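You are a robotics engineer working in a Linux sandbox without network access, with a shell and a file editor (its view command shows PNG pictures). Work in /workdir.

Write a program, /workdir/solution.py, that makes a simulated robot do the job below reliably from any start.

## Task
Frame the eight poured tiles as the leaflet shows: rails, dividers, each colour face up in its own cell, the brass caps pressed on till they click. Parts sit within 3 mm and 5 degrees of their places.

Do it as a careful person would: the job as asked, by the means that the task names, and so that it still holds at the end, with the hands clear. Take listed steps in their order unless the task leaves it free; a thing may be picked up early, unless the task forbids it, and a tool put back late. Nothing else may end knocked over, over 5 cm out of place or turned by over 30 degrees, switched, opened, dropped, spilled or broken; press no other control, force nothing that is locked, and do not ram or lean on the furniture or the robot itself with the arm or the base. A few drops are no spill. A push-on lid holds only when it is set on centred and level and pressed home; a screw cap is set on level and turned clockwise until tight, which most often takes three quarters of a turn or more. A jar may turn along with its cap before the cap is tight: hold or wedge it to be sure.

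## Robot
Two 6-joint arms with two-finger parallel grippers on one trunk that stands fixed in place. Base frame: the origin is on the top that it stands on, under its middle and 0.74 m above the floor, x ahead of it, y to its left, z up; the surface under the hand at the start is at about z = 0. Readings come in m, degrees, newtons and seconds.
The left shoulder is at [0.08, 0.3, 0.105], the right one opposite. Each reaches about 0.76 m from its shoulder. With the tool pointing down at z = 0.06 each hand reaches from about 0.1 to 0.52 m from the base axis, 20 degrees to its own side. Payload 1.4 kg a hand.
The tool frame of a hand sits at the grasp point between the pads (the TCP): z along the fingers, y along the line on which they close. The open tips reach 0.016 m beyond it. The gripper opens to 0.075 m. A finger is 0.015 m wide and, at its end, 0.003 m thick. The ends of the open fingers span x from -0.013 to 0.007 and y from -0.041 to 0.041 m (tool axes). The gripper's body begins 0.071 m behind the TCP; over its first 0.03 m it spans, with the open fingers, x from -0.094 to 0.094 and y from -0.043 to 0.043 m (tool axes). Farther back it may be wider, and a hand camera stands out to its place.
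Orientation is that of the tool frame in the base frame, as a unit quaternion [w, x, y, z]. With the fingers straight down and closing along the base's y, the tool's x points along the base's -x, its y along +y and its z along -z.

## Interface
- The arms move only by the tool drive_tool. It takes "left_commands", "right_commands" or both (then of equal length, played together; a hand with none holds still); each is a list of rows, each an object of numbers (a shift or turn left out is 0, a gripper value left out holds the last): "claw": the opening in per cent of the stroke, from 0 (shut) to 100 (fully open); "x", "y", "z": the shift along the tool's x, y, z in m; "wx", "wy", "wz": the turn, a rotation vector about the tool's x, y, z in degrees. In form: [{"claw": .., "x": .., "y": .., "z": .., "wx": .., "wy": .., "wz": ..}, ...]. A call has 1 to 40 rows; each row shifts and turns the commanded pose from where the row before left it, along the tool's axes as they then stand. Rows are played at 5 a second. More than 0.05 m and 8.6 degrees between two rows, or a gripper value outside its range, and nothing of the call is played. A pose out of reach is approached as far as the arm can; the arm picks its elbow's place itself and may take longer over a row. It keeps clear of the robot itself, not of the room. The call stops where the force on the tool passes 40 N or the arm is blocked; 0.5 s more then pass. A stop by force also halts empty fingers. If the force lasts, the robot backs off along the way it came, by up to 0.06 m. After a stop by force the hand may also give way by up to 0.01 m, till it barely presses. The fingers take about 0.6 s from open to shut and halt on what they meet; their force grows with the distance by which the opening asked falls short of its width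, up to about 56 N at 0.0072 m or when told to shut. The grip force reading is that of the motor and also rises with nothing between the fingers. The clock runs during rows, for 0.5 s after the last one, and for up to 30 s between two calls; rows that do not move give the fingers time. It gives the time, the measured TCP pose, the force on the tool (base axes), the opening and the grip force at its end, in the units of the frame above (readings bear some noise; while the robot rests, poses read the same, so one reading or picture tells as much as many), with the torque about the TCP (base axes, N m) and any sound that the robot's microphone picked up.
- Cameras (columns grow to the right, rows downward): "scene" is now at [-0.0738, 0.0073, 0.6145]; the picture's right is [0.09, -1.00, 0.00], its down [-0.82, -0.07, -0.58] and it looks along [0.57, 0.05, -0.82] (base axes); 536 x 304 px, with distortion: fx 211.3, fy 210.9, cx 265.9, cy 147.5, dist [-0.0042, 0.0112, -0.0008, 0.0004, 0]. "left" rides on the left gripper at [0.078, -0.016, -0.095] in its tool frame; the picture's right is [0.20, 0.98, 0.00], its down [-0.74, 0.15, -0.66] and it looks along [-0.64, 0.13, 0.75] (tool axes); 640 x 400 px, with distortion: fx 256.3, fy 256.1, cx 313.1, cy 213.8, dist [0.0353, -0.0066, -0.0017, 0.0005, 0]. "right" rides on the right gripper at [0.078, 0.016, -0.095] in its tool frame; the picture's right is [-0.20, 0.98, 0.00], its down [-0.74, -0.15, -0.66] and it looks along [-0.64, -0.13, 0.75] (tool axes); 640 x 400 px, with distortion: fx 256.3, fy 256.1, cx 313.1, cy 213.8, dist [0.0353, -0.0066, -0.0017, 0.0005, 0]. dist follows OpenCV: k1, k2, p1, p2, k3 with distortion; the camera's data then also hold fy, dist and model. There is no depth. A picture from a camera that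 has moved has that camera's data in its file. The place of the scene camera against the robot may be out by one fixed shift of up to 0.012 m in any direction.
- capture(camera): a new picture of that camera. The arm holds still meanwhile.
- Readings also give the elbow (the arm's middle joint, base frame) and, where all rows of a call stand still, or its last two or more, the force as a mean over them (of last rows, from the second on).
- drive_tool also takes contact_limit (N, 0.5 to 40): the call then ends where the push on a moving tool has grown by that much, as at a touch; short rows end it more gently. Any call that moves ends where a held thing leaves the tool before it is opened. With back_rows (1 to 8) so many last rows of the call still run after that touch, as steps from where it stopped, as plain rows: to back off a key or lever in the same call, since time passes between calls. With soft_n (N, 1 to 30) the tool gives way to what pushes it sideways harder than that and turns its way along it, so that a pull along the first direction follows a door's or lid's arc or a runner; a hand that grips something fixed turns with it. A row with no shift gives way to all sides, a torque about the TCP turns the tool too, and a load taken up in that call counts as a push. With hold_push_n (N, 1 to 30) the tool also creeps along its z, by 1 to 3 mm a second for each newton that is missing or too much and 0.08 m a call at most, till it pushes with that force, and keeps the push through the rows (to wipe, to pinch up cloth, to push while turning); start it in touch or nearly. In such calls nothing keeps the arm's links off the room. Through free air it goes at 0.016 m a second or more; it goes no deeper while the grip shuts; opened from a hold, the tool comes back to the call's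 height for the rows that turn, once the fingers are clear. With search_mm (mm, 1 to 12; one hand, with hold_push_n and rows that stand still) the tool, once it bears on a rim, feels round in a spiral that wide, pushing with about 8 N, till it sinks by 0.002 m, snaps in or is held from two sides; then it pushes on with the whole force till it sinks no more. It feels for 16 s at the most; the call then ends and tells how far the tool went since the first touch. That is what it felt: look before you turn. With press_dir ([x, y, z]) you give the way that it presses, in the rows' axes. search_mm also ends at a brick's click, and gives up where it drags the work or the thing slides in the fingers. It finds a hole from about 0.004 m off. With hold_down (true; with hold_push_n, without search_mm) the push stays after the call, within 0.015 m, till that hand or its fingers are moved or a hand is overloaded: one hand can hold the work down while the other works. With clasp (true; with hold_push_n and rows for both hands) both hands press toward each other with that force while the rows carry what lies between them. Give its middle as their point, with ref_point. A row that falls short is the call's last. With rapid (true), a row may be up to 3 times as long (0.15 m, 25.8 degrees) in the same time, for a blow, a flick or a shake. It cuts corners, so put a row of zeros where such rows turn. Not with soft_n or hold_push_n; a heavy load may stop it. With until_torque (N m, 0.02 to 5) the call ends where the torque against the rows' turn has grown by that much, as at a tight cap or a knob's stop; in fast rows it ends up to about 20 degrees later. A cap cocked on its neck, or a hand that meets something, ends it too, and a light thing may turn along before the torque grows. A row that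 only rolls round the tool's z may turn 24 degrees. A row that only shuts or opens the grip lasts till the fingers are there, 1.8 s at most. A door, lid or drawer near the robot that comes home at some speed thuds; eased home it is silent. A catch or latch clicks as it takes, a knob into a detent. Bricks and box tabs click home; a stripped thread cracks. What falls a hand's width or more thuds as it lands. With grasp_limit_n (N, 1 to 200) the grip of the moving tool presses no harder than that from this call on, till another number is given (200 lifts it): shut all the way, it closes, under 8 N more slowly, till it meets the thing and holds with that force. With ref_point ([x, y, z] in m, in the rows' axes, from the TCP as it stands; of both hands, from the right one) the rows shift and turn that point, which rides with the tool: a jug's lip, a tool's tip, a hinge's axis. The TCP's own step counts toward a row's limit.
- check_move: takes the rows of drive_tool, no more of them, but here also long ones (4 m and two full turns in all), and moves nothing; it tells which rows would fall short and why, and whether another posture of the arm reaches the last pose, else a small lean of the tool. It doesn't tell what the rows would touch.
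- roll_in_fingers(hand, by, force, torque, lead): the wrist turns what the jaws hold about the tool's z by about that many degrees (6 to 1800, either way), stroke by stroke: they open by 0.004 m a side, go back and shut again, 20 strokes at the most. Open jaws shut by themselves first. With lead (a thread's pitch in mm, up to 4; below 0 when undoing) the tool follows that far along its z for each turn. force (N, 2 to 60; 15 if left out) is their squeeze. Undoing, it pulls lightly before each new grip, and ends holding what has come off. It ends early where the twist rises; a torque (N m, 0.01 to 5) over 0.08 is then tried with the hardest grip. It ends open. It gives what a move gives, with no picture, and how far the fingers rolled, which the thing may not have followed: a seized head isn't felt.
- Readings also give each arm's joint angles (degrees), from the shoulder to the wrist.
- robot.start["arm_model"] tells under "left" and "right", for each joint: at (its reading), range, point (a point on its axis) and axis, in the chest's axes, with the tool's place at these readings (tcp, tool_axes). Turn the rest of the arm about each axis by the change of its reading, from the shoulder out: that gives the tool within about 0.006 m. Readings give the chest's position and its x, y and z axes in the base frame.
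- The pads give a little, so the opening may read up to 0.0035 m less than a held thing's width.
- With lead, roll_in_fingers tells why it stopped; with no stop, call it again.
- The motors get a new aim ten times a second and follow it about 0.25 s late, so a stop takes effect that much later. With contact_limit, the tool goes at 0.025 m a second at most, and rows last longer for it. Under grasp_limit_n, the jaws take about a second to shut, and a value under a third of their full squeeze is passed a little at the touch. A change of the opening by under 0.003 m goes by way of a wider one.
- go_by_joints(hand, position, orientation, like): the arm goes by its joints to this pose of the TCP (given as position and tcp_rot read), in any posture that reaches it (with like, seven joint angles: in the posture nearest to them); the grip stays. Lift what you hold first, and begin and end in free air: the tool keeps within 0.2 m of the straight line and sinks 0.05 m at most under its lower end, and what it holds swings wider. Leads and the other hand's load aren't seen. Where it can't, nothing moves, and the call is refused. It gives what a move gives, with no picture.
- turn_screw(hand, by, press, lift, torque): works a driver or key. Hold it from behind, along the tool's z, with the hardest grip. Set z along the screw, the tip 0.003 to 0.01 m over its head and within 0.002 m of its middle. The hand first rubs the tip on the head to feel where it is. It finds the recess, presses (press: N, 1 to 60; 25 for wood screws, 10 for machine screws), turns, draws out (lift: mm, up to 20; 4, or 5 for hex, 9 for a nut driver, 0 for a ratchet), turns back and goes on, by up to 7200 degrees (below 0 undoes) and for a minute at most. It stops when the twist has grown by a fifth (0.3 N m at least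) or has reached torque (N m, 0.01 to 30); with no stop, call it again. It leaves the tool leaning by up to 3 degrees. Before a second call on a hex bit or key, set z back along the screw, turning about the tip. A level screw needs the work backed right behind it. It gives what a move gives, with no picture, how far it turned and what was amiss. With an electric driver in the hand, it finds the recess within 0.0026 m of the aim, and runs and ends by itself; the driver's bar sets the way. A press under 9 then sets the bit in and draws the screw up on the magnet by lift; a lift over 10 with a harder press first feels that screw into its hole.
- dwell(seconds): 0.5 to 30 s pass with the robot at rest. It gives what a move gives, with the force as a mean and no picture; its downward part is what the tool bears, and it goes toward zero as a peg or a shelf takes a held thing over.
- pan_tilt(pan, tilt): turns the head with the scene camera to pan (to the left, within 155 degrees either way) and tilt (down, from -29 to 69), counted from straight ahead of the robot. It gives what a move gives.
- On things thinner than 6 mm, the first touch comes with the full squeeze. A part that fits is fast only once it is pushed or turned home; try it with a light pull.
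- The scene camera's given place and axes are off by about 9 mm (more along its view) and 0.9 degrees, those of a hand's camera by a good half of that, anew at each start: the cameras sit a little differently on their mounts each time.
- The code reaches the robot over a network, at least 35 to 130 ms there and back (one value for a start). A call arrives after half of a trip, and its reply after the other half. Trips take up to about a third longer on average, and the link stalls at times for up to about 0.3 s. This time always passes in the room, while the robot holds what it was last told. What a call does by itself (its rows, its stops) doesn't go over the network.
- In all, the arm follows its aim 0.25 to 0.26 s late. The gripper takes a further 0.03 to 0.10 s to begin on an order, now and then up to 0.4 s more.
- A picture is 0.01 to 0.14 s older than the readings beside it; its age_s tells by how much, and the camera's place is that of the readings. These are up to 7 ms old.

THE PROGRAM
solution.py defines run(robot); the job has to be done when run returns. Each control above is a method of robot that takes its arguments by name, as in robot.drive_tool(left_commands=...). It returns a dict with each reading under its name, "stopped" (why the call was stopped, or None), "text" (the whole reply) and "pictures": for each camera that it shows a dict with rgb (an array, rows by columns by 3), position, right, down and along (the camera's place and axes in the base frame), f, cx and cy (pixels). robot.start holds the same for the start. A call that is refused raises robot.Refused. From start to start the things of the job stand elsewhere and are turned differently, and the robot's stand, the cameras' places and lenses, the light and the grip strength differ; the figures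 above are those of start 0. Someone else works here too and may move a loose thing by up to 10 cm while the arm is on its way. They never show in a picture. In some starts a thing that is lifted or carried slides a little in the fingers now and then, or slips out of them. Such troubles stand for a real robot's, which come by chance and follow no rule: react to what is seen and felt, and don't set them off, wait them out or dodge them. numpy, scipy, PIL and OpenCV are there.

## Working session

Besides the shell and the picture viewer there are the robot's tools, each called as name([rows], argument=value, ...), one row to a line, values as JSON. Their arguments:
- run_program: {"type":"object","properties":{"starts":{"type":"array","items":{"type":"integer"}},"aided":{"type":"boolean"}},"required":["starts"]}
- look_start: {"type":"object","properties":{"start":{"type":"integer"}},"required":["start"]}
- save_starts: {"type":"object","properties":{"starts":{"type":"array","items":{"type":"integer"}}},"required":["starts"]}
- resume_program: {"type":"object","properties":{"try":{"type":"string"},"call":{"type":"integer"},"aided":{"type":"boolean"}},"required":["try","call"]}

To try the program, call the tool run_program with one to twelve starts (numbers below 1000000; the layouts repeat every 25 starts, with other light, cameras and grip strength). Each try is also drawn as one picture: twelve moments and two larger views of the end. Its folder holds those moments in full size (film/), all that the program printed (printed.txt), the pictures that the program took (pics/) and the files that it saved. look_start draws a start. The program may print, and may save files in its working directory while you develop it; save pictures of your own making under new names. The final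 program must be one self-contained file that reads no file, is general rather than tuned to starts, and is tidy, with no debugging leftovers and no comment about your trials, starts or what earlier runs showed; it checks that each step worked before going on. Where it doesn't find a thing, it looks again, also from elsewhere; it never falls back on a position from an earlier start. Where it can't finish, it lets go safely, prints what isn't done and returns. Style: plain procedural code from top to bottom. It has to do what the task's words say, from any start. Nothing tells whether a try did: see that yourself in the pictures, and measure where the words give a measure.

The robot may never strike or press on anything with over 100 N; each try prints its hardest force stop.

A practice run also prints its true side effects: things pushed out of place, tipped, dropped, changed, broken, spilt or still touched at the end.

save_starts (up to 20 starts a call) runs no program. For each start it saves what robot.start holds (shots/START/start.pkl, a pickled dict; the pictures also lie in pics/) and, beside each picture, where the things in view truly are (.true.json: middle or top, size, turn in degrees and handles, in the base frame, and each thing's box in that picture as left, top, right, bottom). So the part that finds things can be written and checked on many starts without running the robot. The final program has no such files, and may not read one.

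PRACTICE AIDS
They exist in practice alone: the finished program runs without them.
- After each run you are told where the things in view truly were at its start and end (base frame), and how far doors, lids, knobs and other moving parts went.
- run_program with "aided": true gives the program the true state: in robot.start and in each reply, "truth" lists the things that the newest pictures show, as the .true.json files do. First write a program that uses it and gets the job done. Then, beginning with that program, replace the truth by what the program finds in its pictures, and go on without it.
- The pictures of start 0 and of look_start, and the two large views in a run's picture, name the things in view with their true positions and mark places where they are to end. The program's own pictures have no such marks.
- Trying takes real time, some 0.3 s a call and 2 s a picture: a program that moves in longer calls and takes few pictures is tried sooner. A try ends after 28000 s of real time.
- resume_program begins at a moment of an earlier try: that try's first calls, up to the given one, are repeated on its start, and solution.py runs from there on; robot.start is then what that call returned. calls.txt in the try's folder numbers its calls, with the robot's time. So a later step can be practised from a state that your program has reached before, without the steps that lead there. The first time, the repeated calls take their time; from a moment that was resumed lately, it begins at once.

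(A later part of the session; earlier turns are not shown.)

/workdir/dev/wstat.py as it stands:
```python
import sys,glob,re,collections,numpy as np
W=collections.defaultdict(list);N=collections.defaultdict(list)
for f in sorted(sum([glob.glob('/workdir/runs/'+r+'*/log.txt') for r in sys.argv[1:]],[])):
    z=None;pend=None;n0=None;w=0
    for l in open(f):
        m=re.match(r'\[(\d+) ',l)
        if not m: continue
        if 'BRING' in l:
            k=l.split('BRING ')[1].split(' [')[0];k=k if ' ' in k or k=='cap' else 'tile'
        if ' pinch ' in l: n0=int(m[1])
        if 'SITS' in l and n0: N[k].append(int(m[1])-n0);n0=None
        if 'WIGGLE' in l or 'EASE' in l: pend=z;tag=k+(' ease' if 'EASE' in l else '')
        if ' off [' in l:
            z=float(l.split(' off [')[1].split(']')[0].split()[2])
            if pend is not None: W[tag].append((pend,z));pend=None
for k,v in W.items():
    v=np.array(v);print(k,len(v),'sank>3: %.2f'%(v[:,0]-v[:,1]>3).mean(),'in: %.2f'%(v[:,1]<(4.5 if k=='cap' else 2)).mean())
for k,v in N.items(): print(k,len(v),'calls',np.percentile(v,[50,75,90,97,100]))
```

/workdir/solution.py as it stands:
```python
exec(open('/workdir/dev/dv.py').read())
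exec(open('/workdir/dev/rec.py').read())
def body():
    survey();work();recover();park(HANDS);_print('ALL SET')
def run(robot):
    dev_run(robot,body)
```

run_program(starts=[281,282,283,284,285,286,287,288,289,290,291,292], aided=true)

```text
start 281: the program ran to its end; ended at 841 s after 663 calls; force stops 0; side effects: none; picture: runs/040_start281/film.png
truly, at the start (base frame, m): long frame rail middle [0.505, 0.047, 0.006], turned -90.0 degrees; short frame rail middle [0.284, -0.172, 0.006], turned -176.0 degrees; long frame rail middle [0.174, 0.034, 0.006], turned 109.0 degrees; short frame rail middle [0.292, -0.242, 0.006], turned 2.0 degrees; long divider middle [0.343, -0.285, 0.005], turned 0.0 degrees; short divider middle [0.253, -0.351, 0.005], turned 160.0 degrees; short divider middle [0.45, -0.205, 0.005], turned -77.0 degrees; short divider middle [0.615, -0.259, 0.005], turned -36.0 degrees; gold poured tile middle [0.435, 0.322, 0.01], turned 84.0 degrees; cream poured tile middle [0.515, 0.452, 0.01], turned 4.0 degrees; green poured tile middle [0.174, 0.245, 0.01], turned -152.0 degrees; blue poured tile middle [0.229, 0.333, 0.01], turned -80.0 degrees; purple poured tile middle [0.439, 0.237, 0.01], turned -73.0 degrees; pink poured tile middle [0.433, 0.434, 0.01], turned 68.0 degrees; red poured tile middle [0.349, 0.263, 0.01], turned -178.0 degrees; corner cap middle [0.518, -0.271, 0.007], turned 80.0 degrees
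truly, at the end (base frame, m): long frame rail middle [0.294, 0.026, 0.019], turned -90.0 degrees; short frame rail middle [0.363, 0.159, 0.019], turned -180.0 degrees; long frame rail middle [0.433, 0.026, 0.019], turned 90.0 degrees; short frame rail middle [0.364, -0.108, 0.019], turned 0.0 degrees; long divider middle [0.363, 0.026, 0.018], turned 90.0 degrees; short divider middle [0.363, 0.027, 0.018], turned -180.0 degrees; short divider middle [0.363, 0.09, 0.018], turned 1.0 degrees; short divider middle [0.363, -0.038, 0.018], turned 0.0 degrees; teal poured tile middle [0.395, 0.122, 0.023], turned -90.0 degrees; gold poured tile middle [0.395, 0.059, 0.023], turned -180.0 degrees; cream poured tile middle [0.394, -0.006, 0.023], turned 0.0 degrees; green poured tile middle [0.394, -0.071, 0.023], turned -180.0 degrees; blue poured tile middle [0.329, 0.122, 0.023], turned 0.0 degrees; purple poured tile middle [0.33, 0.058, 0.023], turned 0.0 degrees; pink poured tile middle [0.33, -0.006, 0.023], turned 90.0 degrees; red poured tile middle [0.331, -0.071, 0.023], turned -90.0 degrees
ALL SET

start 282: the program ran to its end; ended at 973 s after 722 calls; force stops 0; side effects: none; picture: runs/040_start282/film.png
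truly, at the start (base frame, m): long frame rail middle [0.512, 0.105, 0.006], turned -90.0 degrees; short frame rail middle [0.1, -0.054, 0.006], turned 97.0 degrees; long frame rail middle [0.244, 0.053, 0.006], turned -94.0 degrees; short frame rail middle [0.265, -0.179, 0.006], turned 6.0 degrees; long divider middle [0.284, -0.263, 0.005], turned -2.0 degrees; short divider middle [0.62, -0.156, 0.005], turned 74.0 degrees; short divider middle [0.445, -0.161, 0.005], turned -92.0 degrees; short divider middle [0.532, -0.13, 0.005], turned -145.0 degrees; teal poured tile middle [0.555, 0.45, 0.01], turned -121.0 degrees; gold poured tile middle [0.109, 0.1, 0.01], turned 87.0 degrees; cream poured tile middle [0.496, 0.365, 0.01], turned -33.0 degrees; green poured tile middle [0.318, 0.302, 0.01], turned 171.0 degrees; blue poured tile middle [0.275, 0.445, 0.01], turned 156.0 degrees; purple poured tile middle [0.397, 0.393, 0.01], turned 166.0 degrees; pink poured tile middle [0.222, 0.295, 0.01], turned -147.0 degrees; red poured tile middle [0.391, 0.303, 0.01], turned -92.0 degrees
truly, at the end (base frame, m): long frame rail middle [0.294, 0.074, 0.019], turned -90.0 degrees; short frame rail middle [0.363, 0.208, 0.019], turned -180.0 degrees; long frame rail middle [0.433, 0.075, 0.019], turned -90.0 degrees; short frame rail middle [0.364, -0.059, 0.019], turned 0.0 degrees; long divider middle [0.365, 0.073, 0.018], turned 90.0 degrees; short divider middle [0.365, 0.073, 0.018], turned 0.0 degrees; short divider middle [0.365, 0.009, 0.018], turned -180.0 degrees; short divider middle [0.365, 0.138, 0.018], turned -179.0 degrees; teal poured tile middle [0.396, 0.172, 0.023], turned -180.0 degrees; gold poured tile middle [0.396, 0.106, 0.023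], turned -90.0 degrees; cream poured tile middle [0.396, 0.041, 0.023], turned 0.0 degrees; green poured tile middle [0.396, -0.022, 0.023], turned -89.0 degrees; blue poured tile middle [0.332, 0.169, 0.023], turned -179.0 degrees; purple poured tile middle [0.332, 0.106, 0.023], turned -179.0 degrees; pink poured tile middle [0.332, 0.041, 0.023], turned -90.0 degrees; red poured tile middle [0.332, -0.022, 0.023], turned 0.0 degrees
ALL SET

start 283: the program ran to its end; ended at 847 s after 589 calls; force stops 0; side effects: none; picture: runs/040_start283/film.png
truly, at the start (base frame, m): long frame rail middle [0.51, 0.025, 0.006], turned -90.0 degrees; short frame rail middle [0.116, 0.108, 0.006], turned -88.0 degrees; long frame rail middle [0.214, -0.012, 0.006], turned -89.0 degrees; short frame rail middle [0.284, -0.24, 0.006], turned 9.0 degrees; long divider middle [0.369, -0.326, 0.005], turned -6.0 degrees; short divider middle [0.655, -0.222, 0.005], turned 148.0 degrees; short divider middle [0.113, -0.143, 0.005], turned 160.0 degrees; short divider middle [0.672, -0.338, 0.005], turned -161.0 degrees; teal poured tile middle [0.43, 0.386, 0.01], turned 70.0 degrees; gold poured tile middle [0.607, 0.368, 0.01], turned -6.0 degrees; cream poured tile middle [0.389, 0.24, 0.01], turned -12.0 degrees; green poured tile middle [0.231, 0.181, 0.01], turned -104.0 degrees; blue poured tile middle [0.291, 0.409, 0.01], turned 157.0 degrees; purple poured tile middle [0.488, 0.254, 0.01], turned -76.0 degrees; pink poured tile middle [0.04, 0.143, 0.01], turned 115.0 degrees; red poured tile middle [0.273, 0.263, 0.01], turned -120.0 degrees
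truly, at the end (base frame, m): long frame rail middle [0.294, 0.024, 0.019], turned -90.0 degrees; short frame rail middle [0.363, 0.158, 0.019], turned 0.0 degrees; long frame rail middle [0.433, 0.025, 0.019], turned -90.0 degrees; short frame rail middle [0.363, -0.109, 0.019], turned 0.0 degrees; long divider middle [0.364, 0.025, 0.018], turned 90.0 degrees; short divider middle [0.364, -0.039, 0.018], turned -180.0 degrees; short divider middle [0.364, 0.09, 0.018], turned 0.0 degrees; short divider middle [0.364, 0.026, 0.018], turned -179.0 degrees; teal poured tile middle [0.397, 0.121, 0.023], turned 90.0 degrees; gold poured tile middle [0.397, 0.058, 0.023], turned 0.0 degrees; cream poured tile middle [0.397, -0.007, 0.023], turned 90.0 degrees; green poured tile middle [0.396, -0.072, 0.023], turned -90.0 degrees; blue poured tile middle [0.331, 0.122, 0.023], turned -180.0 degrees; purple poured tile middle [0.33, 0.057, 0.023], turned 0.0 degrees; pink poured tile middle [0.331, -0.006, 0.023], turned -90.0 degrees; red poured tile middle [0.33, -0.072, 0.023], turned 180.0 degrees
ALL SET

start 284: the program ran to its end; ended at 901 s after 731 calls; force stops 0; side effects: none; picture: runs/040_start284/film.png
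truly, at the start (base frame, m): long frame rail middle [0.509, 0.01, 0.006], turned -92.0 degrees; short frame rail middle [0.287, -0.158, 0.006], turned -10.0 degrees; long frame rail middle [0.236, 0.035, 0.006], turned -83.0 degrees; short frame rail middle [0.296, -0.22, 0.006], turned 5.0 degrees; long divider middle [0.358, -0.276, 0.005], turned 6.0 degrees; short divider middle [0.564, -0.313, 0.005], turned -175.0 degrees; short divider middle [0.376, -0.324, 0.005], turned -173.0 degrees; short divider middle [0.602, -0.224, 0.005], turned -123.0 degrees; teal poured tile middle [0.439, 0.309, 0.01], turned -3.0 degrees; gold poured tile middle [0.118, -0.032, 0.01], turned 141.0 degrees; cream poured tile middle [0.463, 0.223, 0.01], turned 4.0 degrees; green poured tile middle [0.352, 0.314, 0.01], turned 108.0 degrees; blue poured tile middle [0.155, 0.213, 0.01], turned -87.0 degrees; purple poured tile middle [0.475, 0.451, 0.01], turned -104.0 degrees; pink poured tile middle [0.264, 0.239, 0.01], turned -102.0 degrees; red poured tile middle [0.541, 0.341, 0.01], turned -163.0 degrees
truly, at the end (base frame, m): long frame rail middle [0.293, 0.025, 0.019], turned -90.0 degrees; short frame rail middle [0.362, 0.159, 0.019], turned 0.0 degrees; long frame rail middle [0.433, 0.025, 0.019], turned -90.0 degrees; short frame rail middle [0.363, -0.108, 0.019], turned 0.0 degrees; long divider middle [0.363, 0.024, 0.018], turned 90.0 degrees; short divider middle [0.363, 0.088, 0.018], turned -179.0 degrees; short divider middle [0.363, 0.024, 0.018], turned -180.0 degrees; short divider middle [0.363, -0.04, 0.018], turned -180.0 degrees; teal poured tile middle [0.394, 0.12, 0.023], turned 90.0 degrees; gold poured tile middle [0.395, 0.056,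 0.023], turned -89.0 degrees; cream poured tile middle [0.394, -0.007, 0.023], turned 90.0 degrees; green poured tile middle [0.395, -0.071, 0.023], turned 180.0 degrees; blue poured tile middle [0.329, 0.119, 0.023], turned 0.0 degrees; purple poured tile middle [0.329, 0.056, 0.023], turned -90.0 degrees; pink poured tile middle [0.33, -0.008, 0.023], turned 0.0 degrees; red poured tile middle [0.33, -0.072, 0.023], turned -90.0 degrees
ALL SET

start 285: the program ran to its end; ended at 826 s after 615 calls; force stops 0; side effects: none; picture: runs/040_start285/film.png
truly, at the start (base frame, m): long frame rail middle [0.501, -0.066, 0.006], turned -90.0 degrees; short frame rail middle [0.133, -0.174, 0.006], turned -70.0 degrees; long frame rail middle [0.237, -0.121, 0.006], turned -92.0 degrees; short frame rail middle [0.273, -0.31, 0.006], turned 171.0 degrees; long divider middle [0.239, -0.408, 0.005], turned 20.0 degrees; short divider middle [0.402, -0.323, 0.005], turned -90.0 degrees; short divider middle [0.519, -0.283, 0.005], turned -164.0 degrees; short divider middle [0.592, -0.421, 0.005], turned -65.0 degrees; teal poured tile middle [0.317, 0.341, 0.01], turned 47.0 degrees; gold poured tile middle [0.445, 0.301, 0.01], turned -171.0 degrees; cream poured tile middle [0.584, 0.283, 0.01], turned 101.0 degrees; green poured tile middle [0.166, -0.012, 0.01], turned 118.0 degrees; blue poured tile middle [0.381, 0.181, 0.01], turned -171.0 degrees; purple poured tile middle [0.276, 0.148, 0.01], turned 109.0 degrees; pink poured tile middle [0.071, 0.097, 0.01], turned 36.0 degrees; red poured tile middle [0.219, 0.274, 0.01], turned -12.0 degrees
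truly, at the end (base frame, m): long frame rail middle [0.293, -0.074, 0.019], turned -90.0 degrees; short frame rail middle [0.362, -0.208, 0.019], turned -180.0 degrees; long frame rail middle [0.432, -0.075, 0.019], turned -90.0 degrees; short frame rail middle [0.363, 0.058, 0.019], turned 180.0 degrees; long divider middle [0.363, -0.075, 0.018], turned 91.0 degrees; short divider middle [0.362, -0.011, 0.018], turned 0.0 degrees; short divider middle [0.364, -0.139, 0.018], turned 180.0 degrees; short divider middle [0.363, -0.075, 0.018], turned 0.0 degrees; teal poured tile middle [0.394, 0.022, 0.023], turned 90.0 degrees; gold poured tile middle [0.394, -0.043, 0.023], turned -89.0 degrees; cream poured tile middle [0.395, -0.107, 0.023], turned 90.0 degrees; green poured tile middle [0.396, -0.17, 0.023], turned 0.0 degrees; blue poured tile middle [0.33, 0.02, 0.023], turned -90.0 degrees; purple poured tile middle [0.33, -0.044, 0.023], turned -180.0 degrees; pink poured tile middle [0.33, -0.107, 0.023], turned 180.0 degrees; red poured tile middle [0.331, -0.17, 0.023], turned 180.0 degrees
ALL SET

start 286: the program ran to its end; ended at 800 s after 624 calls; force stops 0; side effects: none; picture: runs/040_start286/film.png
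truly, at the start (base frame, m): long frame rail middle [0.511, -0.201, 0.006], turned -92.0 degrees; short frame rail middle [0.248, -0.35, 0.006], turned 178.0 degrees; long frame rail middle [0.228, -0.13, 0.006], turned -84.0 degrees; short frame rail middle [0.289, -0.422, 0.006], turned -157.0 degrees; long divider middle [0.31, -0.508, 0.005], turned -1.0 degrees; short divider middle [0.33, -0.547, 0.005], turned -177.0 degrees; short divider middle [0.464, -0.422, 0.005], turned -98.0 degrees; short divider middle [0.624, -0.358, 0.005], turned -11.0 degrees; teal poured tile middle [0.158, 0.002, 0.01], turned -102.0 degrees; gold poured tile middle [0.339, 0.259, 0.01], turned -15.0 degrees; cream poured tile middle [0.536, 0.154, 0.01], turned -164.0 degrees; green poured tile middle [0.092, 0.121, 0.01], turned -142.0 degrees; blue poured tile middle [0.437, 0.243, 0.01], turned -49.0 degrees; purple poured tile middle [0.454, 0.112, 0.01], turned -156.0 degrees; pink poured tile middle [0.214, 0.096, 0.01], turned 67.0 degrees; red poured tile middle [0.332, 0.118, 0.01], turned -117.0 degrees
truly, at the end (base frame, m): long frame rail middle [0.294, -0.175, 0.019], turned -90.0 degrees; short frame rail middle [0.363, -0.308, 0.019], turned -180.0 degrees; long frame rail middle [0.433, -0.174, 0.019], turned -90.0 degrees; short frame rail middle [0.364, -0.042, 0.019], turned -180.0 degrees; long divider middle [0.364, -0.176, 0.018], turned 90.0 degrees; short divider middle [0.364, -0.24, 0.018], turned -180.0 degrees; short divider middle [0.363, -0.111, 0.018], turned 0.0 degrees; short divider middle [0.364, -0.176, 0.018], turned 0.0 degrees; teal poured tile middle [0.396, -0.079, 0.023], turned -90.0 degrees; gold poured tile middle [0.395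, -0.143, 0.023], turned 0.0 degrees; cream poured tile middle [0.395, -0.207, 0.023], turned -180.0 degrees; green poured tile middle [0.396, -0.271, 0.023], turned 90.0 degrees; blue poured tile middle [0.33, -0.078, 0.023], turned 0.0 degrees; purple poured tile middle [0.331, -0.145, 0.023], turned 180.0 degrees; pink poured tile middle [0.332, -0.208, 0.023], turned 89.0 degrees; red poured tile middle [0.33, -0.272, 0.023], turned 180.0 degrees
ALL SET

start 287: the program ran to its end; ended at 865 s after 667 calls; force stops 0; side effects: none; picture: runs/040_start287/film.png
truly, at the start (base frame, m): long frame rail middle [0.512, 0.019, 0.006], turned -91.0 degrees; short frame rail middle [0.664, -0.242, 0.006], turned -76.0 degrees; long frame rail middle [0.241, 0.048, 0.006], turned -96.0 degrees; short frame rail middle [0.194, -0.203, 0.006], turned -77.0 degrees; long divider middle [0.389, -0.351, 0.005], turned 4.0 degrees; short divider middle [0.341, -0.248, 0.005], turned 68.0 degrees; short divider middle [0.467, -0.216, 0.005], turned -92.0 degrees; short divider middle [0.413, -0.228, 0.005], turned -93.0 degrees; teal poured tile middle [0.068, 0.098, 0.01], turned -7.0 degrees; gold poured tile middle [0.162, 0.296, 0.01], turned -140.0 degrees; cream poured tile middle [0.417, 0.379, 0.01], turned 115.0 degrees; green poured tile middle [0.284, 0.269, 0.01], turned -34.0 degrees; blue poured tile middle [0.154, -0.016, 0.01], turned -60.0 degrees; purple poured tile middle [0.519, 0.363, 0.01], turned -29.0 degrees; pink poured tile middle [0.246, 0.397, 0.01], turned 9.0 degrees; red poured tile middle [0.407, 0.247, 0.01], turned -139.0 degrees
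truly, at the end (base frame, m): long frame rail middle [0.294, 0.025, 0.019], turned -90.0 degrees; short frame rail middle [0.364, -0.109, 0.019], turned 0.0 degrees; long frame rail middle [0.433, 0.024, 0.019], turned -90.0 degrees; short frame rail middle [0.364, 0.158, 0.019], turned 0.0 degrees; long divider middle [0.362, 0.024, 0.018], turned -90.0 degrees; short divider middle [0.363, 0.024, 0.018], turned 0.0 degrees; short divider middle [0.363, -0.04, 0.018], turned 0.0 degrees; short divider middle [0.362, 0.088, 0.018], turned -180.0 degrees; teal poured tile middle [0.393, 0.12, 0.023], turned -90.0 degrees; gold poured tile middle [0.395, 0.055, 0.023], turned 180.0 degrees; cream poured tile middle [0.394, -0.009, 0.023], turned 180.0 degrees; green poured tile middle [0.396, -0.072, 0.023], turned -91.0 degrees; blue poured tile middle [0.33, 0.12, 0.023], turned 90.0 degrees; purple poured tile middle [0.33, 0.056, 0.023], turned 0.0 degrees; pink poured tile middle [0.33, -0.009, 0.023], turned 90.0 degrees; red poured tile middle [0.331, -0.071, 0.023], turned -91.0 degrees
ALL SET

start 288: the program ran to its end; ended at 902 s after 687 calls; force stops 0; side effects: none; picture: runs/040_start288/film.png
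truly, at the start (base frame, m): long frame rail middle [0.503, -0.179, 0.006], turned -89.0 degrees; short frame rail middle [0.274, -0.362, 0.006], turned 8.0 degrees; long frame rail middle [0.243, -0.143, 0.006], turned -85.0 degrees; short frame rail middle [0.283, -0.415, 0.006], turned 1.0 degrees; long divider middle [0.187, -0.483, 0.005], turned -16.0 degrees; short divider middle [0.426, -0.436, 0.005], turned -104.0 degrees; short divider middle [0.521, -0.493, 0.005], turned 159.0 degrees; short divider middle [0.63, -0.497, 0.005], turned -108.0 degrees; teal poured tile middle [0.116, 0.092, 0.01], turned 152.0 degrees; gold poured tile middle [0.226, 0.256, 0.01], turned 102.0 degrees; cream poured tile middle [0.459, 0.115, 0.01], turned 34.0 degrees; green poured tile middle [0.121, -0.04, 0.01], turned 77.0 degrees; blue poured tile middle [0.362, 0.23, 0.01], turned 102.0 degrees; purple poured tile middle [0.489, 0.214, 0.01], turned 120.0 degrees; pink poured tile middle [0.28, 0.092, 0.01], turned 81.0 degrees; red poured tile middle [0.358, 0.121, 0.01], turned 125.0 degrees
truly, at the end (base frame, m): long frame rail middle [0.294, -0.174, 0.019], turned -90.0 degrees; short frame rail middle [0.363, -0.308, 0.019], turned 0.0 degrees; long frame rail middle [0.433, -0.174, 0.019], turned -90.0 degrees; short frame rail middle [0.364, -0.041, 0.019], turned 0.0 degrees; long divider middle [0.363, -0.175, 0.018], turned 89.0 degrees; short divider middle [0.363, -0.111, 0.018], turned 0.0 degrees; short divider middle [0.362, -0.238, 0.018], turned 179.0 degrees; short divider middle [0.362, -0.175, 0.018], turned -1.0 degrees; teal poured tile middle [0.395, -0.078, 0.023], turned 89.0 degrees; gold poured tile middle [0.396, -0.144,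 0.023], turned 0.0 degrees; cream poured tile middle [0.396, -0.208, 0.023], turned -1.0 degrees; green poured tile middle [0.394, -0.272, 0.023], turned -180.0 degrees; blue poured tile middle [0.332, -0.079, 0.023], turned 180.0 degrees; purple poured tile middle [0.331, -0.142, 0.023], turned -180.0 degrees; pink poured tile middle [0.33, -0.207, 0.023], turned 90.0 degrees; red poured tile middle [0.33, -0.27, 0.023], turned 90.0 degrees
ALL SET

start 289: the program ran to its end; ended at 868 s after 636 calls; force stops 0; side effects: none; picture: runs/040_start289/film.png
truly, at the start (base frame, m): long frame rail middle [0.514, -0.001, 0.006], turned -88.0 degrees; short frame rail middle [0.3, -0.279, 0.006], turned -9.0 degrees; long frame rail middle [0.235, -0.089, 0.006], turned -86.0 degrees; short frame rail middle [0.244, -0.339, 0.006], turned 1.0 degrees; long divider middle [0.351, -0.426, 0.005], turned 14.0 degrees; short divider middle [0.415, -0.312, 0.005], turned -90.0 degrees; short divider middle [0.527, -0.294, 0.005], turned -92.0 degrees; short divider middle [0.63, -0.353, 0.005], turned 150.0 degrees; teal poured tile middle [0.346, 0.268, 0.01], turned 174.0 degrees; gold poured tile middle [0.238, 0.119, 0.01], turned -33.0 degrees; cream poured tile middle [0.562, 0.294, 0.01], turned 37.0 degrees; green poured tile middle [0.327, 0.179, 0.01], turned -29.0 degrees; blue poured tile middle [0.413, 0.168, 0.01], turned -145.0 degrees; purple poured tile middle [0.389, 0.361, 0.01], turned 90.0 degrees; pink poured tile middle [0.128, -0.009, 0.01], turned 105.0 degrees; red poured tile middle [0.123, 0.15, 0.01], turned -124.0 degrees
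truly, at the end (base frame, m): long frame rail middle [0.293, -0.076, 0.019], turned -90.0 degrees; short frame rail middle [0.363, 0.058, 0.019], turned 0.0 degrees; long frame rail middle [0.432, -0.076, 0.019], turned -90.0 degrees; short frame rail middle [0.363, -0.209, 0.019], turned 0.0 degrees; long divider middle [0.363, -0.075, 0.018], turned 91.0 degrees; short divider middle [0.362, -0.01, 0.018], turned 0.0 degrees; short divider middle [0.363, -0.139, 0.018], turned 1.0 degrees; short divider middle [0.362, -0.074, 0.018], turned -178.0 degrees; teal poured tile middle [0.395, 0.021, 0.023], turned -90.0 degrees; gold poured tile middle [0.395, -0.041, 0.023], turned 91.0 degrees; cream poured tile middle [0.396, -0.107, 0.023], turned 91.0 degrees; green poured tile middle [0.395, -0.171, 0.023], turned -90.0 degrees; blue poured tile middle [0.329, 0.021, 0.023], turned -90.0 degrees; purple poured tile middle [0.329, -0.043, 0.023], turned 90.0 degrees; pink poured tile middle [0.332, -0.107, 0.023], turned -89.0 degrees; red poured tile middle [0.33, -0.172, 0.023], turned 90.0 degrees
ALL SET

start 290: the program ran to its end; ended at 890 s after 662 calls; force stops 0; side effects: none; picture: runs/040_start290/film.png
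truly, at the start (base frame, m): long frame rail middle [0.498, -0.181, 0.006], turned -89.0 degrees; short frame rail middle [0.39, -0.535, 0.006], turned 7.0 degrees; long frame rail middle [0.208, -0.102, 0.006], turned -85.0 degrees; short frame rail middle [0.205, -0.365, 0.006], turned 7.0 degrees; long divider middle [0.293, -0.459, 0.005], turned 12.0 degrees; short divider middle [0.381, -0.382, 0.005], turned 172.0 degrees; short divider middle [0.472, -0.43, 0.005], turned -84.0 degrees; short divider middle [0.51, -0.433, 0.005], turned -88.0 degrees; teal poured tile middle [0.398, 0.079, 0.01], turned 28.0 degrees; gold poured tile middle [0.089, 0.061, 0.01], turned -144.0 degrees; cream poured tile middle [0.394, 0.184, 0.01], turned -25.0 degrees; green poured tile middle [0.295, 0.076, 0.01], turned -153.0 degrees; blue poured tile middle [0.615, 0.184, 0.01], turned 123.0 degrees; purple poured tile middle [0.485, 0.02, 0.01], turned -99.0 degrees; pink poured tile middle [0.31, 0.22, 0.01], turned 11.0 degrees; red poured tile middle [0.49, 0.15, 0.01], turned -78.0 degrees
truly, at the end (base frame, m): long frame rail middle [0.294, -0.175, 0.019], turned -90.0 degrees; short frame rail middle [0.364, -0.309, 0.019], turned 0.0 degrees; long frame rail middle [0.433, -0.174, 0.019], turned -90.0 degrees; short frame rail middle [0.364, -0.041, 0.019], turned 0.0 degrees; long divider middle [0.365, -0.175, 0.018], turned 90.0 degrees; short divider middle [0.365, -0.111, 0.018], turned -180.0 degrees; short divider middle [0.364, -0.239, 0.018], turned 0.0 degrees; short divider middle [0.364, -0.174, 0.018], turned 0.0 degrees; teal poured tile middle [0.396, -0.078, 0.023], turned 91.0 degrees; gold poured tile middle [0.397, -0.143, 0.023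], turned 0.0 degrees; cream poured tile middle [0.395, -0.207, 0.023], turned -90.0 degrees; green poured tile middle [0.395, -0.272, 0.023], turned 90.0 degrees; blue poured tile middle [0.331, -0.078, 0.023], turned -179.0 degrees; purple poured tile middle [0.331, -0.143, 0.023], turned -90.0 degrees; pink poured tile middle [0.333, -0.206, 0.023], turned -90.0 degrees; red poured tile middle [0.332, -0.272, 0.023], turned 0.0 degrees
ALL SET

start 291: the program ran to its end; ended at 775 s after 568 calls; force stops 0; side effects: none; picture: runs/040_start291/film.png
truly, at the start (base frame, m): long frame rail middle [0.45, 0.004, 0.006], turned -88.0 degrees; short frame rail middle [0.25, -0.149, 0.006], turned 2.0 degrees; long frame rail middle [0.116, -0.061, 0.006], turned 90.0 degrees; short frame rail middle [0.198, -0.235, 0.006], turned 2.0 degrees; long divider middle [0.31, -0.282, 0.005], turned 1.0 degrees; short divider middle [0.587, -0.314, 0.005], turned -165.0 degrees; short divider middle [0.536, -0.246, 0.005], turned 168.0 degrees; short divider middle [0.447, -0.312, 0.005], turned 178.0 degrees; teal poured tile middle [0.564, 0.374, 0.01], turned 132.0 degrees; cream poured tile middle [0.26, 0.402, 0.01], turned 124.0 degrees; green poured tile middle [0.121, 0.18, 0.01], turned -76.0 degrees; blue poured tile middle [0.391, 0.419, 0.01], turned 152.0 degrees; purple poured tile middle [0.421, 0.284, 0.01], turned 62.0 degrees; pink poured tile middle [0.216, 0.25, 0.01], turned 68.0 degrees; red poured tile middle [0.305, 0.25, 0.01], turned -125.0 degrees; corner cap middle [0.166, -0.026, 0.007], turned 102.0 degrees
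truly, at the end (base frame, m): long frame rail middle [0.383, 0.026, 0.019], turned -90.0 degrees; short frame rail middle [0.312, 0.158, 0.019], turned 1.0 degrees; long frame rail middle [0.243, 0.025, 0.019], turned 90.0 degrees; short frame rail middle [0.314, -0.108, 0.019], turned 0.0 degrees; long divider middle [0.312, 0.024, 0.018], turned 90.0 degrees; short divider middle [0.312, 0.024, 0.018], turned -179.0 degrees; short divider middle [0.312, -0.04, 0.018], turned 180.0 degrees; short divider middle [0.312, 0.088, 0.018], turned -180.0 degrees; teal poured tile middle [0.343, 0.119, 0.023], turned 180.0 degrees; gold poured tile middle [0.344, 0.055, 0.023], turned -179.0 degrees; cream poured tile middle [0.344, -0.008, 0.023], turned -179.0 degrees; green poured tile middle [0.343, -0.071, 0.023], turned -90.0 degrees; blue poured tile middle [0.279, 0.121, 0.023], turned 180.0 degrees; purple poured tile middle [0.279, 0.056, 0.023], turned 90.0 degrees; pink poured tile middle [0.28, -0.009, 0.023], turned 180.0 degrees; red poured tile middle [0.28, -0.072, 0.023], turned -89.0 degrees
ALL SET

start 292: the program ran to its end; ended at 849 s after 615 calls; force stops 0; side effects: none; picture: runs/040_start292/film.png
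truly, at the start (base frame, m): long frame rail middle [0.514, 0.007, 0.006], turned -89.0 degrees; short frame rail middle [0.282, -0.195, 0.006], turned 8.0 degrees; long frame rail middle [0.224, 0.005, 0.006], turned -96.0 degrees; short frame rail middle [0.129, -0.142, 0.006], turned 82.0 degrees; long divider middle [0.347, -0.326, 0.005], turned 6.0 degrees; short divider middle [0.644, -0.208, 0.005], turned 53.0 degrees; short divider middle [0.458, -0.212, 0.005], turned -94.0 degrees; short divider middle [0.57, -0.238, 0.005], turned 94.0 degrees; teal poured tile middle [0.334, 0.316, 0.01], turned 104.0 degrees; gold poured tile middle [0.38, 0.213, 0.01], turned -92.0 degrees; cream poured tile middle [0.157, 0.217, 0.01], turned 144.0 degrees; green poured tile middle [0.523, 0.379, 0.01], turned -13.0 degrees; blue poured tile middle [0.35, 0.403, 0.01], turned 40.0 degrees; purple poured tile middle [0.26, 0.238, 0.01], turned 176.0 degrees; red poured tile middle [0.423, 0.287, 0.01], turned -68.0 degrees; corner cap middle [0.522, -0.327, 0.007], turned 132.0 degrees
truly, at the end (base frame, m): long frame rail middle [0.293, 0.024, 0.019], turned -90.0 degrees; short frame rail middle [0.364, -0.109, 0.019], turned 0.0 degrees; long frame rail middle [0.432, 0.025, 0.019], turned -90.0 degrees; short frame rail middle [0.362, 0.157, 0.019], turned -180.0 degrees; long divider middle [0.363, 0.025, 0.018], turned 90.0 degrees; short divider middle [0.364, -0.039, 0.018], turned 0.0 degrees; short divider middle [0.363, 0.09, 0.018], turned -180.0 degrees; short divider middle [0.364, 0.025, 0.018], turned -180.0 degrees; teal poured tile middle [0.396, 0.121, 0.023], turned 90.0 degrees; gold poured tile middle [0.395, 0.058, 0.023], turned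 0.0 degrees; cream poured tile middle [0.396, -0.006, 0.023], turned 0.0 degrees; green poured tile middle [0.396, -0.07, 0.023], turned -90.0 degrees; blue poured tile middle [0.33, 0.121, 0.023], turned 91.0 degrees; purple poured tile middle [0.33, 0.057, 0.023], turned -90.0 degrees; pink poured tile middle [0.331, -0.006, 0.023], turned -90.0 degrees; red poured tile middle [0.331, -0.071, 0.023], turned 0.0 degrees
ALL SET
```

```bash
cd /workdir; python3 dev/wstat.py 040; grep -H "PRINT\|FINAL\|ADJUST\|MAKEROOM" runs/040*/log.txt | cut -c14-200; echo; grep -H "REFIT" runs/040*/log.txt | grep -v "0. 0. 0. 0. 0. 0." | cut -c14-170; grep -c "snap" runs/040*/log.txt | cut -d: -f2 | xargs
```

```text
long rail 10 sank>3: 0.90 in: 0.70
short rail ease 22 sank>3: 0.45 in: 0.55
cap 5 sank>3: 0.80 in: 0.80
short divider 51 sank>3: 0.49 in: 0.33
tile 3 sank>3: 0.00 in: 0.00
long divider 3 sank>3: 0.67 in: 0.67
short rail 11 sank>3: 0.64 in: 0.45
long rail 24 calls [16.   19.25 21.4  25.86 30.  ]
short rail 24 calls [19.   24.5  34.8  61.03 70.  ]
cap 48 calls [14.  15.  16.3 18.  30. ]
long divider 12 calls [20.5  28.25 29.9  34.02 36.  ]
short divider 37 calls [20.   29.   40.   43.68 46.  ]
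tile 109 calls [13.   14.   17.4  20.76 70.  ]
t281/log.txt:[252 356s] PRINT Trying again: the long divider is not where it was
t281/log.txt:[557 743s] ADJUST green 2.7
t281/log.txt:[584 768s] ADJUST green 2.4
t281/log.txt:[614 792s] ADJUST cream 2.6
t281/log.txt:[640 814s] ADJUST pink 2.6
t281/log.txt:[662 834s] FINAL [2.0, 0.8, 1.9, 2.2, 1.7, 2.1, 1.7, 1.5, 1.2, 2.5, 2.4, 2.0, 1.4, 2.0, 0.8, 1.2, 0.6, 1.4, 0.9, 2.1]
t282/log.txt:[89 153s] PRINT Trying again: the long rail slipped out
t282/log.txt:[246 388s] PRINT Trying again: the cap is not where it was
t282/log.txt:[702 948s] ADJUST purple 2.6
t282/log.txt:[721 966s] FINAL [0.7, 0.7, 0.8, 1.8, 0.9, 0.3, 0.9, 1.3, 1.1, 0.6, 1.0, 1.9, 2.2, 0.7, 0.6, 0.8, 0.7, 0.6, 1.1, 0.6]
t283/log.txt:[588 839s] FINAL [0.5, 1.2, 1.4, 0.5, 0.4, 0.2, 1.1, 1.1, 0.7, 1.7, 1.1, 1.3, 1.3, 2.1, 1.9, 1.8, 0.7, 0.9, 1.4, 1.7]
t284/log.txt:[240 323s] PRINT Trying again: the long divider slipped out
t284/log.txt:[313 424s] PRINT Trying again: the long divider has shifted
t284/log.txt:[320 433s] ADJUST long divider 1.7
t284/log.txt:[562 729s] PRINT Trying again: the fingers did not get down around the blue
t284/log.txt:[668 839s] ADJUST teal 3.6
t284/log.txt:[690 857s] ADJUST blue 2.6
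t284/log.txt:[710 876s] ADJUST purple 2.5
t284/log.txt:[730 894s] FINAL [1.7, 0.8, 1.5, 2.2, 2.0, 2.3, 2.5, 2.3, 1.8, 1.7, 1.9, 2.5, 0.7, 2.0, 1.2, 2.0, 1.2, 0.6, 1.1, 1.9]
t285/log.txt:[591 789s] ADJUST red 2.7
t285/log.txt:[614 819s] FINAL [0.3, 1.3, 1.2, 1.1, 1.1, 0.3, 0.1, 1.7, 0.5, 0.4, 1.1, 0.6, 0.9, 0.7, 0.5, 1.0, 0.5, 1.3, 1.5, 1.2]
t286/log.txt:[575 746s] PRINT Trying again: the pink does not sit right
t286/log.txt:[623 794s] FINAL [0.9, 0.9, 0.5, 1.4, 0.5, 1.1, 0.3, 1.0, 0.5, 0.6, 1.0, 1.1, 1.5, 0.4, 0.3, 1.1, 1.1, 1.0, 1.4, 1.2]
t287/log.txt:[666 857s] FINAL [1.2, 0.4, 1.4, 1.5, 1.0, 1.3, 1.3, 1.6, 1.2, 1.2, 1.0, 1.7, 1.8, 1.7, 2.0, 1.9, 1.0, 0.6, 1.8, 1.4]
t288/log.txt:[560 742s] PRINT Trying again: the green does not sit right
t288/log.txt:[686 897s] FINAL [1.8, 0.8, 0.8, 2.1, 1.2, 1.8, 1.8, 1.6, 0.4, 0.9, 0.3, 0.5, 1.3, 1.9, 2.1, 0.2, 1.6, 1.0, 0.9, 2.0]
t289/log.txt:[463 631s] PRINT Trying again: the right arm stopped: stopped in row 8 (right hand): the held thing left the tool; the commanded pose is now the measured one
t289/log.txt:[595 827s] ADJUST green 3.0
t289/log.txt:[615 844s] ADJUST cream 2.8
t289/log.txt:[635 862s] FINAL [0.4, 1.7, 0.9, 1.8, 1.3, 0.9, 0.6, 1.1, 0.9, 1.0, 1.1, 0.4, 0.2, 1.6, 0.6, 0.5, 1.4, 2.0, 1.1, 1.6]
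t290/log.txt:[83 126s] PRINT Trying again: the short rail is not where it was
t290/log.txt:[661 885s] FINAL [0.8, 0.6, 1.3, 1.2, 0.8, 1.3, 0.6, 0.5, 1.2, 1.2, 0.8, 0.4, 1.2, 1.4, 0.7, 0.7, 0.9, 0.4, 1.2, 0.7]
t291/log.txt:[382 537s] PRINT Trying again: the fingers did not get down around the gold
t291/log.txt:[567 768s] FINAL [0.7, 1.6, 1.9, 1.6, 1.6, 1.8, 1.5, 1.7, 0.5, 0.8, 0.4, 0.4, 1.5, 1.3, 0.4, 1.6, 0.9, 1.4, 0.9, 0.8]
t292/log.txt:[325 478s] PRINT Trying again: the short divider is not under the fingers
t292/log.txt:[337 498s] PRINT Trying again: the short divider is not where it was
t292/log.txt:[614 842s] FINAL [0.2, 1.3, 1.3, 0.5, 0.2, 0.5, 0.7, 0.1, 0.5, 0.7, 0.9, 1.6, 1.4, 0.8, 1.6, 2.0, 0.6, 1.2, 0.8, 1.2]

t281/log.txt:[298 416s] REFIT short divider 0.81 0.94 [-0.1  0.2 -0.2 -1.1 -0.3  0.3]
t281/log.txt:[572 755s] REFIT green 0.57 0.81 [-0.1 -0.5  0.3  0.3 -5.3  0.4]
t282/log.txt:[419 611s] REFIT short divider 0.65 0.98 [ 0.8  0.4 -1.4  0.3  1.1  0.4]
t282/log.txt:[541 767s] REFIT green 0.81 0.93 [-0.2 -0.  -0.1  0.7  2.   0.3]
t283/log.txt:[275 434s] REFIT long divider 0.69 0.92 [ -3.2   0.3 -10.1  -0.1  -4.6  -0.1]
t283/log.txt:[277 436s] REFIT long divider 0.78 0.91 [ 5.  -0.3  8.5  0.4  5.2  0.3]
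t283/log.txt:[351 532s] REFIT short divider 0.43 0.86 [-2.8  0.2  1.6 -0.   3.3 -0. ]
t283/log.txt:[441 662s] REFIT gold 0.78 0.97 [ 0.8 -0.4 -1.2 -0.7  0.2  0.3]
t286/log.txt:[340 435s] REFIT short divider 0.52 0.9 [-1.  -0.2 -2.7  0.5  7.1 -0.5]
t286/log.txt:[575 746s] REFIT pink 0.72 0.87 [-1.1  0.1  1.7  1.9  0.3  1. ]
t287/log.txt:[336 455s] REFIT short divider 0.58 0.85 [-0.5  0.5 -4.3  0.6 -2.1  0.4]
t287/log.txt:[438 598s] REFIT short divider 0.62 0.97 [-1.5  0.3 -4.1 -0.1  4.9 -0.1]
t288/log.txt:[378 528s] REFIT short divider 0.78 0.96 [ 0.5  0.4 -2.6 -0.6  1.1  0.7]
t288/log.txt:[397 551s] REFIT short divider 0.67 0.95 [ 0.6  0.2 -1.4  0.6  0.9  0.5]
t288/log.txt:[524 694s] REFIT cream 0.79 0.99 [-0.8  0.1  0.5 -0.9 -1.4 -0.1]
t288/log.txt:[553 733s] REFIT green 0.59 0.78 [ 3.6 -0.5 -5.4  0.1  1.3  0.4]
t288/log.txt:[556 737s] REFIT green 0.6 0.85 [-4.8  0.1  6.6 -0.2 -1.9  0.1]
t288/log.txt:[560 742s] REFIT green 0.7 0.98 [-2.5 -1.8 -1.4 -0.4  0.4 -0.4]
t288/log.txt:[617 815s] REFIT purple 0.79 0.89 [ 0.3 -0.4 -0.3  0.   0.9  0.3]
t289/log.txt:[376 507s] REFIT short divider 0.64 0.91 [-5.5 -0.3  3.   0.5  3.5  0.3]
t289/log.txt:[557 772s] REFIT pink 0.8 0.92 [ 0.6  0.1 -1.7  0.1 -1.1  0.1]
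t289/log.txt:[579 807s] REFIT red 0.79 0.93 [-0.2 -0.3  0.3 -0.   0.7  0.4]
t290/log.txt:[599 796s] REFIT pink 0.69 0.91 [ 1.6 -0.1  2.1  0.5  7.   0.2]
t290/log.txt:[642 866s] REFIT red 0.84 0.93 [-0.5  0.2  0.6 -0.2  2.6 -0.4]
t291/log.txt:[546 745s] REFIT red 0.82 0.93 [ 0.5 -0.5 -1.   0.8  1.8  0.6]
4 4 4 4 4 4 4 4 4 4 4 4
```

```bash
cd /workdir; ls; ls src runs | head -80; wc -l src/*; cat build.py
```

```text
__pycache__
a.txt
b.txt
build.py
cal1.py
cal2.py
cal3.py
cal4.py
cal5.py
cal6.py
cal7.py
crop.py
dev
exam_show.py
exam_show2.py
exam_test.py
flip_test.py
judge.py
lay.py
lg.sh
mont.py
pics
plan_test.py
runs
shots
show.py
solution.py
src
start0
t.py
t2.py
t3.py
t4.py
t5.py
t6.py
runs:
004_start0
005_start0
005_start25
005_start50
005_start75
006_start100
006_start102
006_start118
007_start100
007_start101
007_start102
007_start103
007_start107
007_start111
007_start112
007_start115
007_start116
007_start118
007_start119
007_start121
009_start119
010_start100
011_start100
012_start100
013_start100
014_start100
015_start100
016_start100
016_start101
017_start100
017_start101
017_start102
017_start103
018_start103
019_start100
019_start102
019_start103
019_start104
019_start105
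019_start106
020_start100
021_start104
022_start103
022_start105
022_start107
022_start108
022_start109
022_start110
023_start111
023_start112
023_start113
023_start114
023_start117
023_start120
024_start122
024_start123
024_start124
025_start115
025_start116
025_start143
025_start147
025_start148
025_start149
026_start126
026_start136
026_start137
026_start138
026_start139
026_start141
026_start142
026_start144
026_start145
026_start146
026_start168
026_start172
027_start126
027_start137
027_start138
027_start168
   200 src/p1_math.py
   328 src/p2_shapes.py
   325 src/p3_filter.py
   271 src/p4_find.py
   247 src/p5_move.py
   221 src/p6_survey.py
   236 src/p7_plan.py
   367 src/p8_skills.py
   123 src/p9_run.py
  2318 total
import glob
s=''.join(open(f).read() for f in sorted(glob.glob('/workdir/src/p*.py')))
open('/workdir/solution.py','w').write(s);compile(s,'s','exec');print(len(s.splitlines()),'lines, longest',max(map(len,s.splitlines())))
```

```bash
cd /workdir; cat src/p9*
```

```text
# ---------------------------------------------------------------- the job

def loose(kind):
    return [thing for thing in standing() if upright(thing["kind"]) == kind and thing["state"] == "loose"]


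def carry(thing, plan):
    """Takes a thing from under the hand to its place or to a spot on the way."""
    grip(thing, plan)
    rise(plan["hand"], 0.035)
    check_load(plan["hand"])
    if "place" in plan:
        set_in(thing, plan)
    else:
        put_down(plan["hand"], plan["spot"], plan["path"])


def make_room(thing, place):
    """Moves a loose part that is in the way of taking a thing."""
    other = blocker_of(thing, place)
    plan = other and approach(other, dict(open_places())[upright(other["kind"])], thing)
    if not plan:
        thing["state"] = "lost"
        raise Failed(f"there is no way to take the {thing['kind']}")
    carry(other, plan)


def urgency(thing, place):
    """Of the parts of a kind, one that lies on the nest comes first, then the one that is easiest to set."""
    cost = min(make_plan(thing, place)["cost"], 20) if thing["kind"] in PARTS else 0
    return 30 * (distance_to([world["nest"]], apply(thing["pose"], spine(thing["kind"])) * (1, 1, 0)).min() < 0) - cost


def bring(kind, place):
    """Fills one place with a part of this kind."""
    if kind == "short divider" and off_line(place) > MM:
        adjust(world["long divider"])
    for _ in range(8):
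        for thing in world["things"]:
            if thing["state"] == "lost" or thing["state"] == "missing" and upright(thing["kind"]) == kind:
                search(thing)
        if not loose(kind):
            raise Failed(f"a {kind} can't be found")
        thing = max(loose(kind), key=lambda thing: urgency(thing, place))
        plan = approach(thing, place)
        if plan:
            carry(thing, plan)
        else:
            make_room(thing, place)
        if thing["state"] == "set":
            return
    raise Failed(f"the {kind} did not get near its place")


def recover():
    """Gets both hands free and clear after a step has failed."""
    for hand in HANDS:
        thing = held_by(hand)
        if thing and not is_gripped(hand, thing["kind"]):
            thing.update(pose=pose_of(thing), state="lost")
            set_claw(hand, 2 * HALF[thing["kind"]][1] + 0.01)
        if tool_pose(hand)[2, 3] < 0.06:
            rise(hand, 0.03)
        if held_by(hand):
            set_aside(hand)


def open_places():
    filled = [thing for thing in standing()[2:] if thing["state"] == "set"]
    return [(kind, place) for places in STEPS for kind, place in places if not any(
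        thing["kind"] == kind and np.allclose(thing["place"][:3, 3], place[:3, 3]) for thing in filled)]


def look_over():
    """Looks the full frame over from close by, and centres the tiles that their neighbours have pushed aside."""
    for attempt in range(8):
        for point in apply(world["board"]["pose"], np.outer((0.065, -0.065), Y)):
            for thing in standing():
                if thing["kind"] in LOOSE_PARTS and distance_to([thing], point) < 0.065:
                    loosen(thing["slot"], 3 * LOOSE_PLAY)
            glance(sorted(HANDS, key=is_parked), point, 0.12)
        tiles = [thing for thing in standing() if thing["kind"] in TILES and thing["state"] == "set"]
        misses = [off_centre(tile, tile["place"]) for tile in tiles]
        if open_places() or max(misses) < (2.2 + 0.07 * attempt) * MM:
            return
        adjust(tiles[np.argmax(misses)])
    raise Failed("the tiles do not stay in the middle of their cells")


def work():
    """Fills the places in order, then looks the frame over. A step that fails is tried again, a few times."""
    failures, checked = 0, False
    while open_places() or not checked:
        try:
            if failures:
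                recover()
            if open_places():
                bring(*open_places()[0])
            else:
                look_over()
                checked = True
            failures = 0
        except (Failed, ValueError, world["robot"].Refused) as trouble:
            failures += 1
            if failures > 8:
                raise
            print(f"Trying again: {trouble}")


def run(robot):
    set_up(robot)
    try:
        survey()
        work()
    except (Failed, ValueError, robot.Refused) as trouble:
        print(f"Stopped: {trouble}. Not in place: {', '.join(kind for kind, _ in open_places())}")
    try:
        recover()
        park(HANDS)
    except (Failed, ValueError, robot.Refused) as trouble:
        print(f"The hands may not be clear: {trouble}")
```

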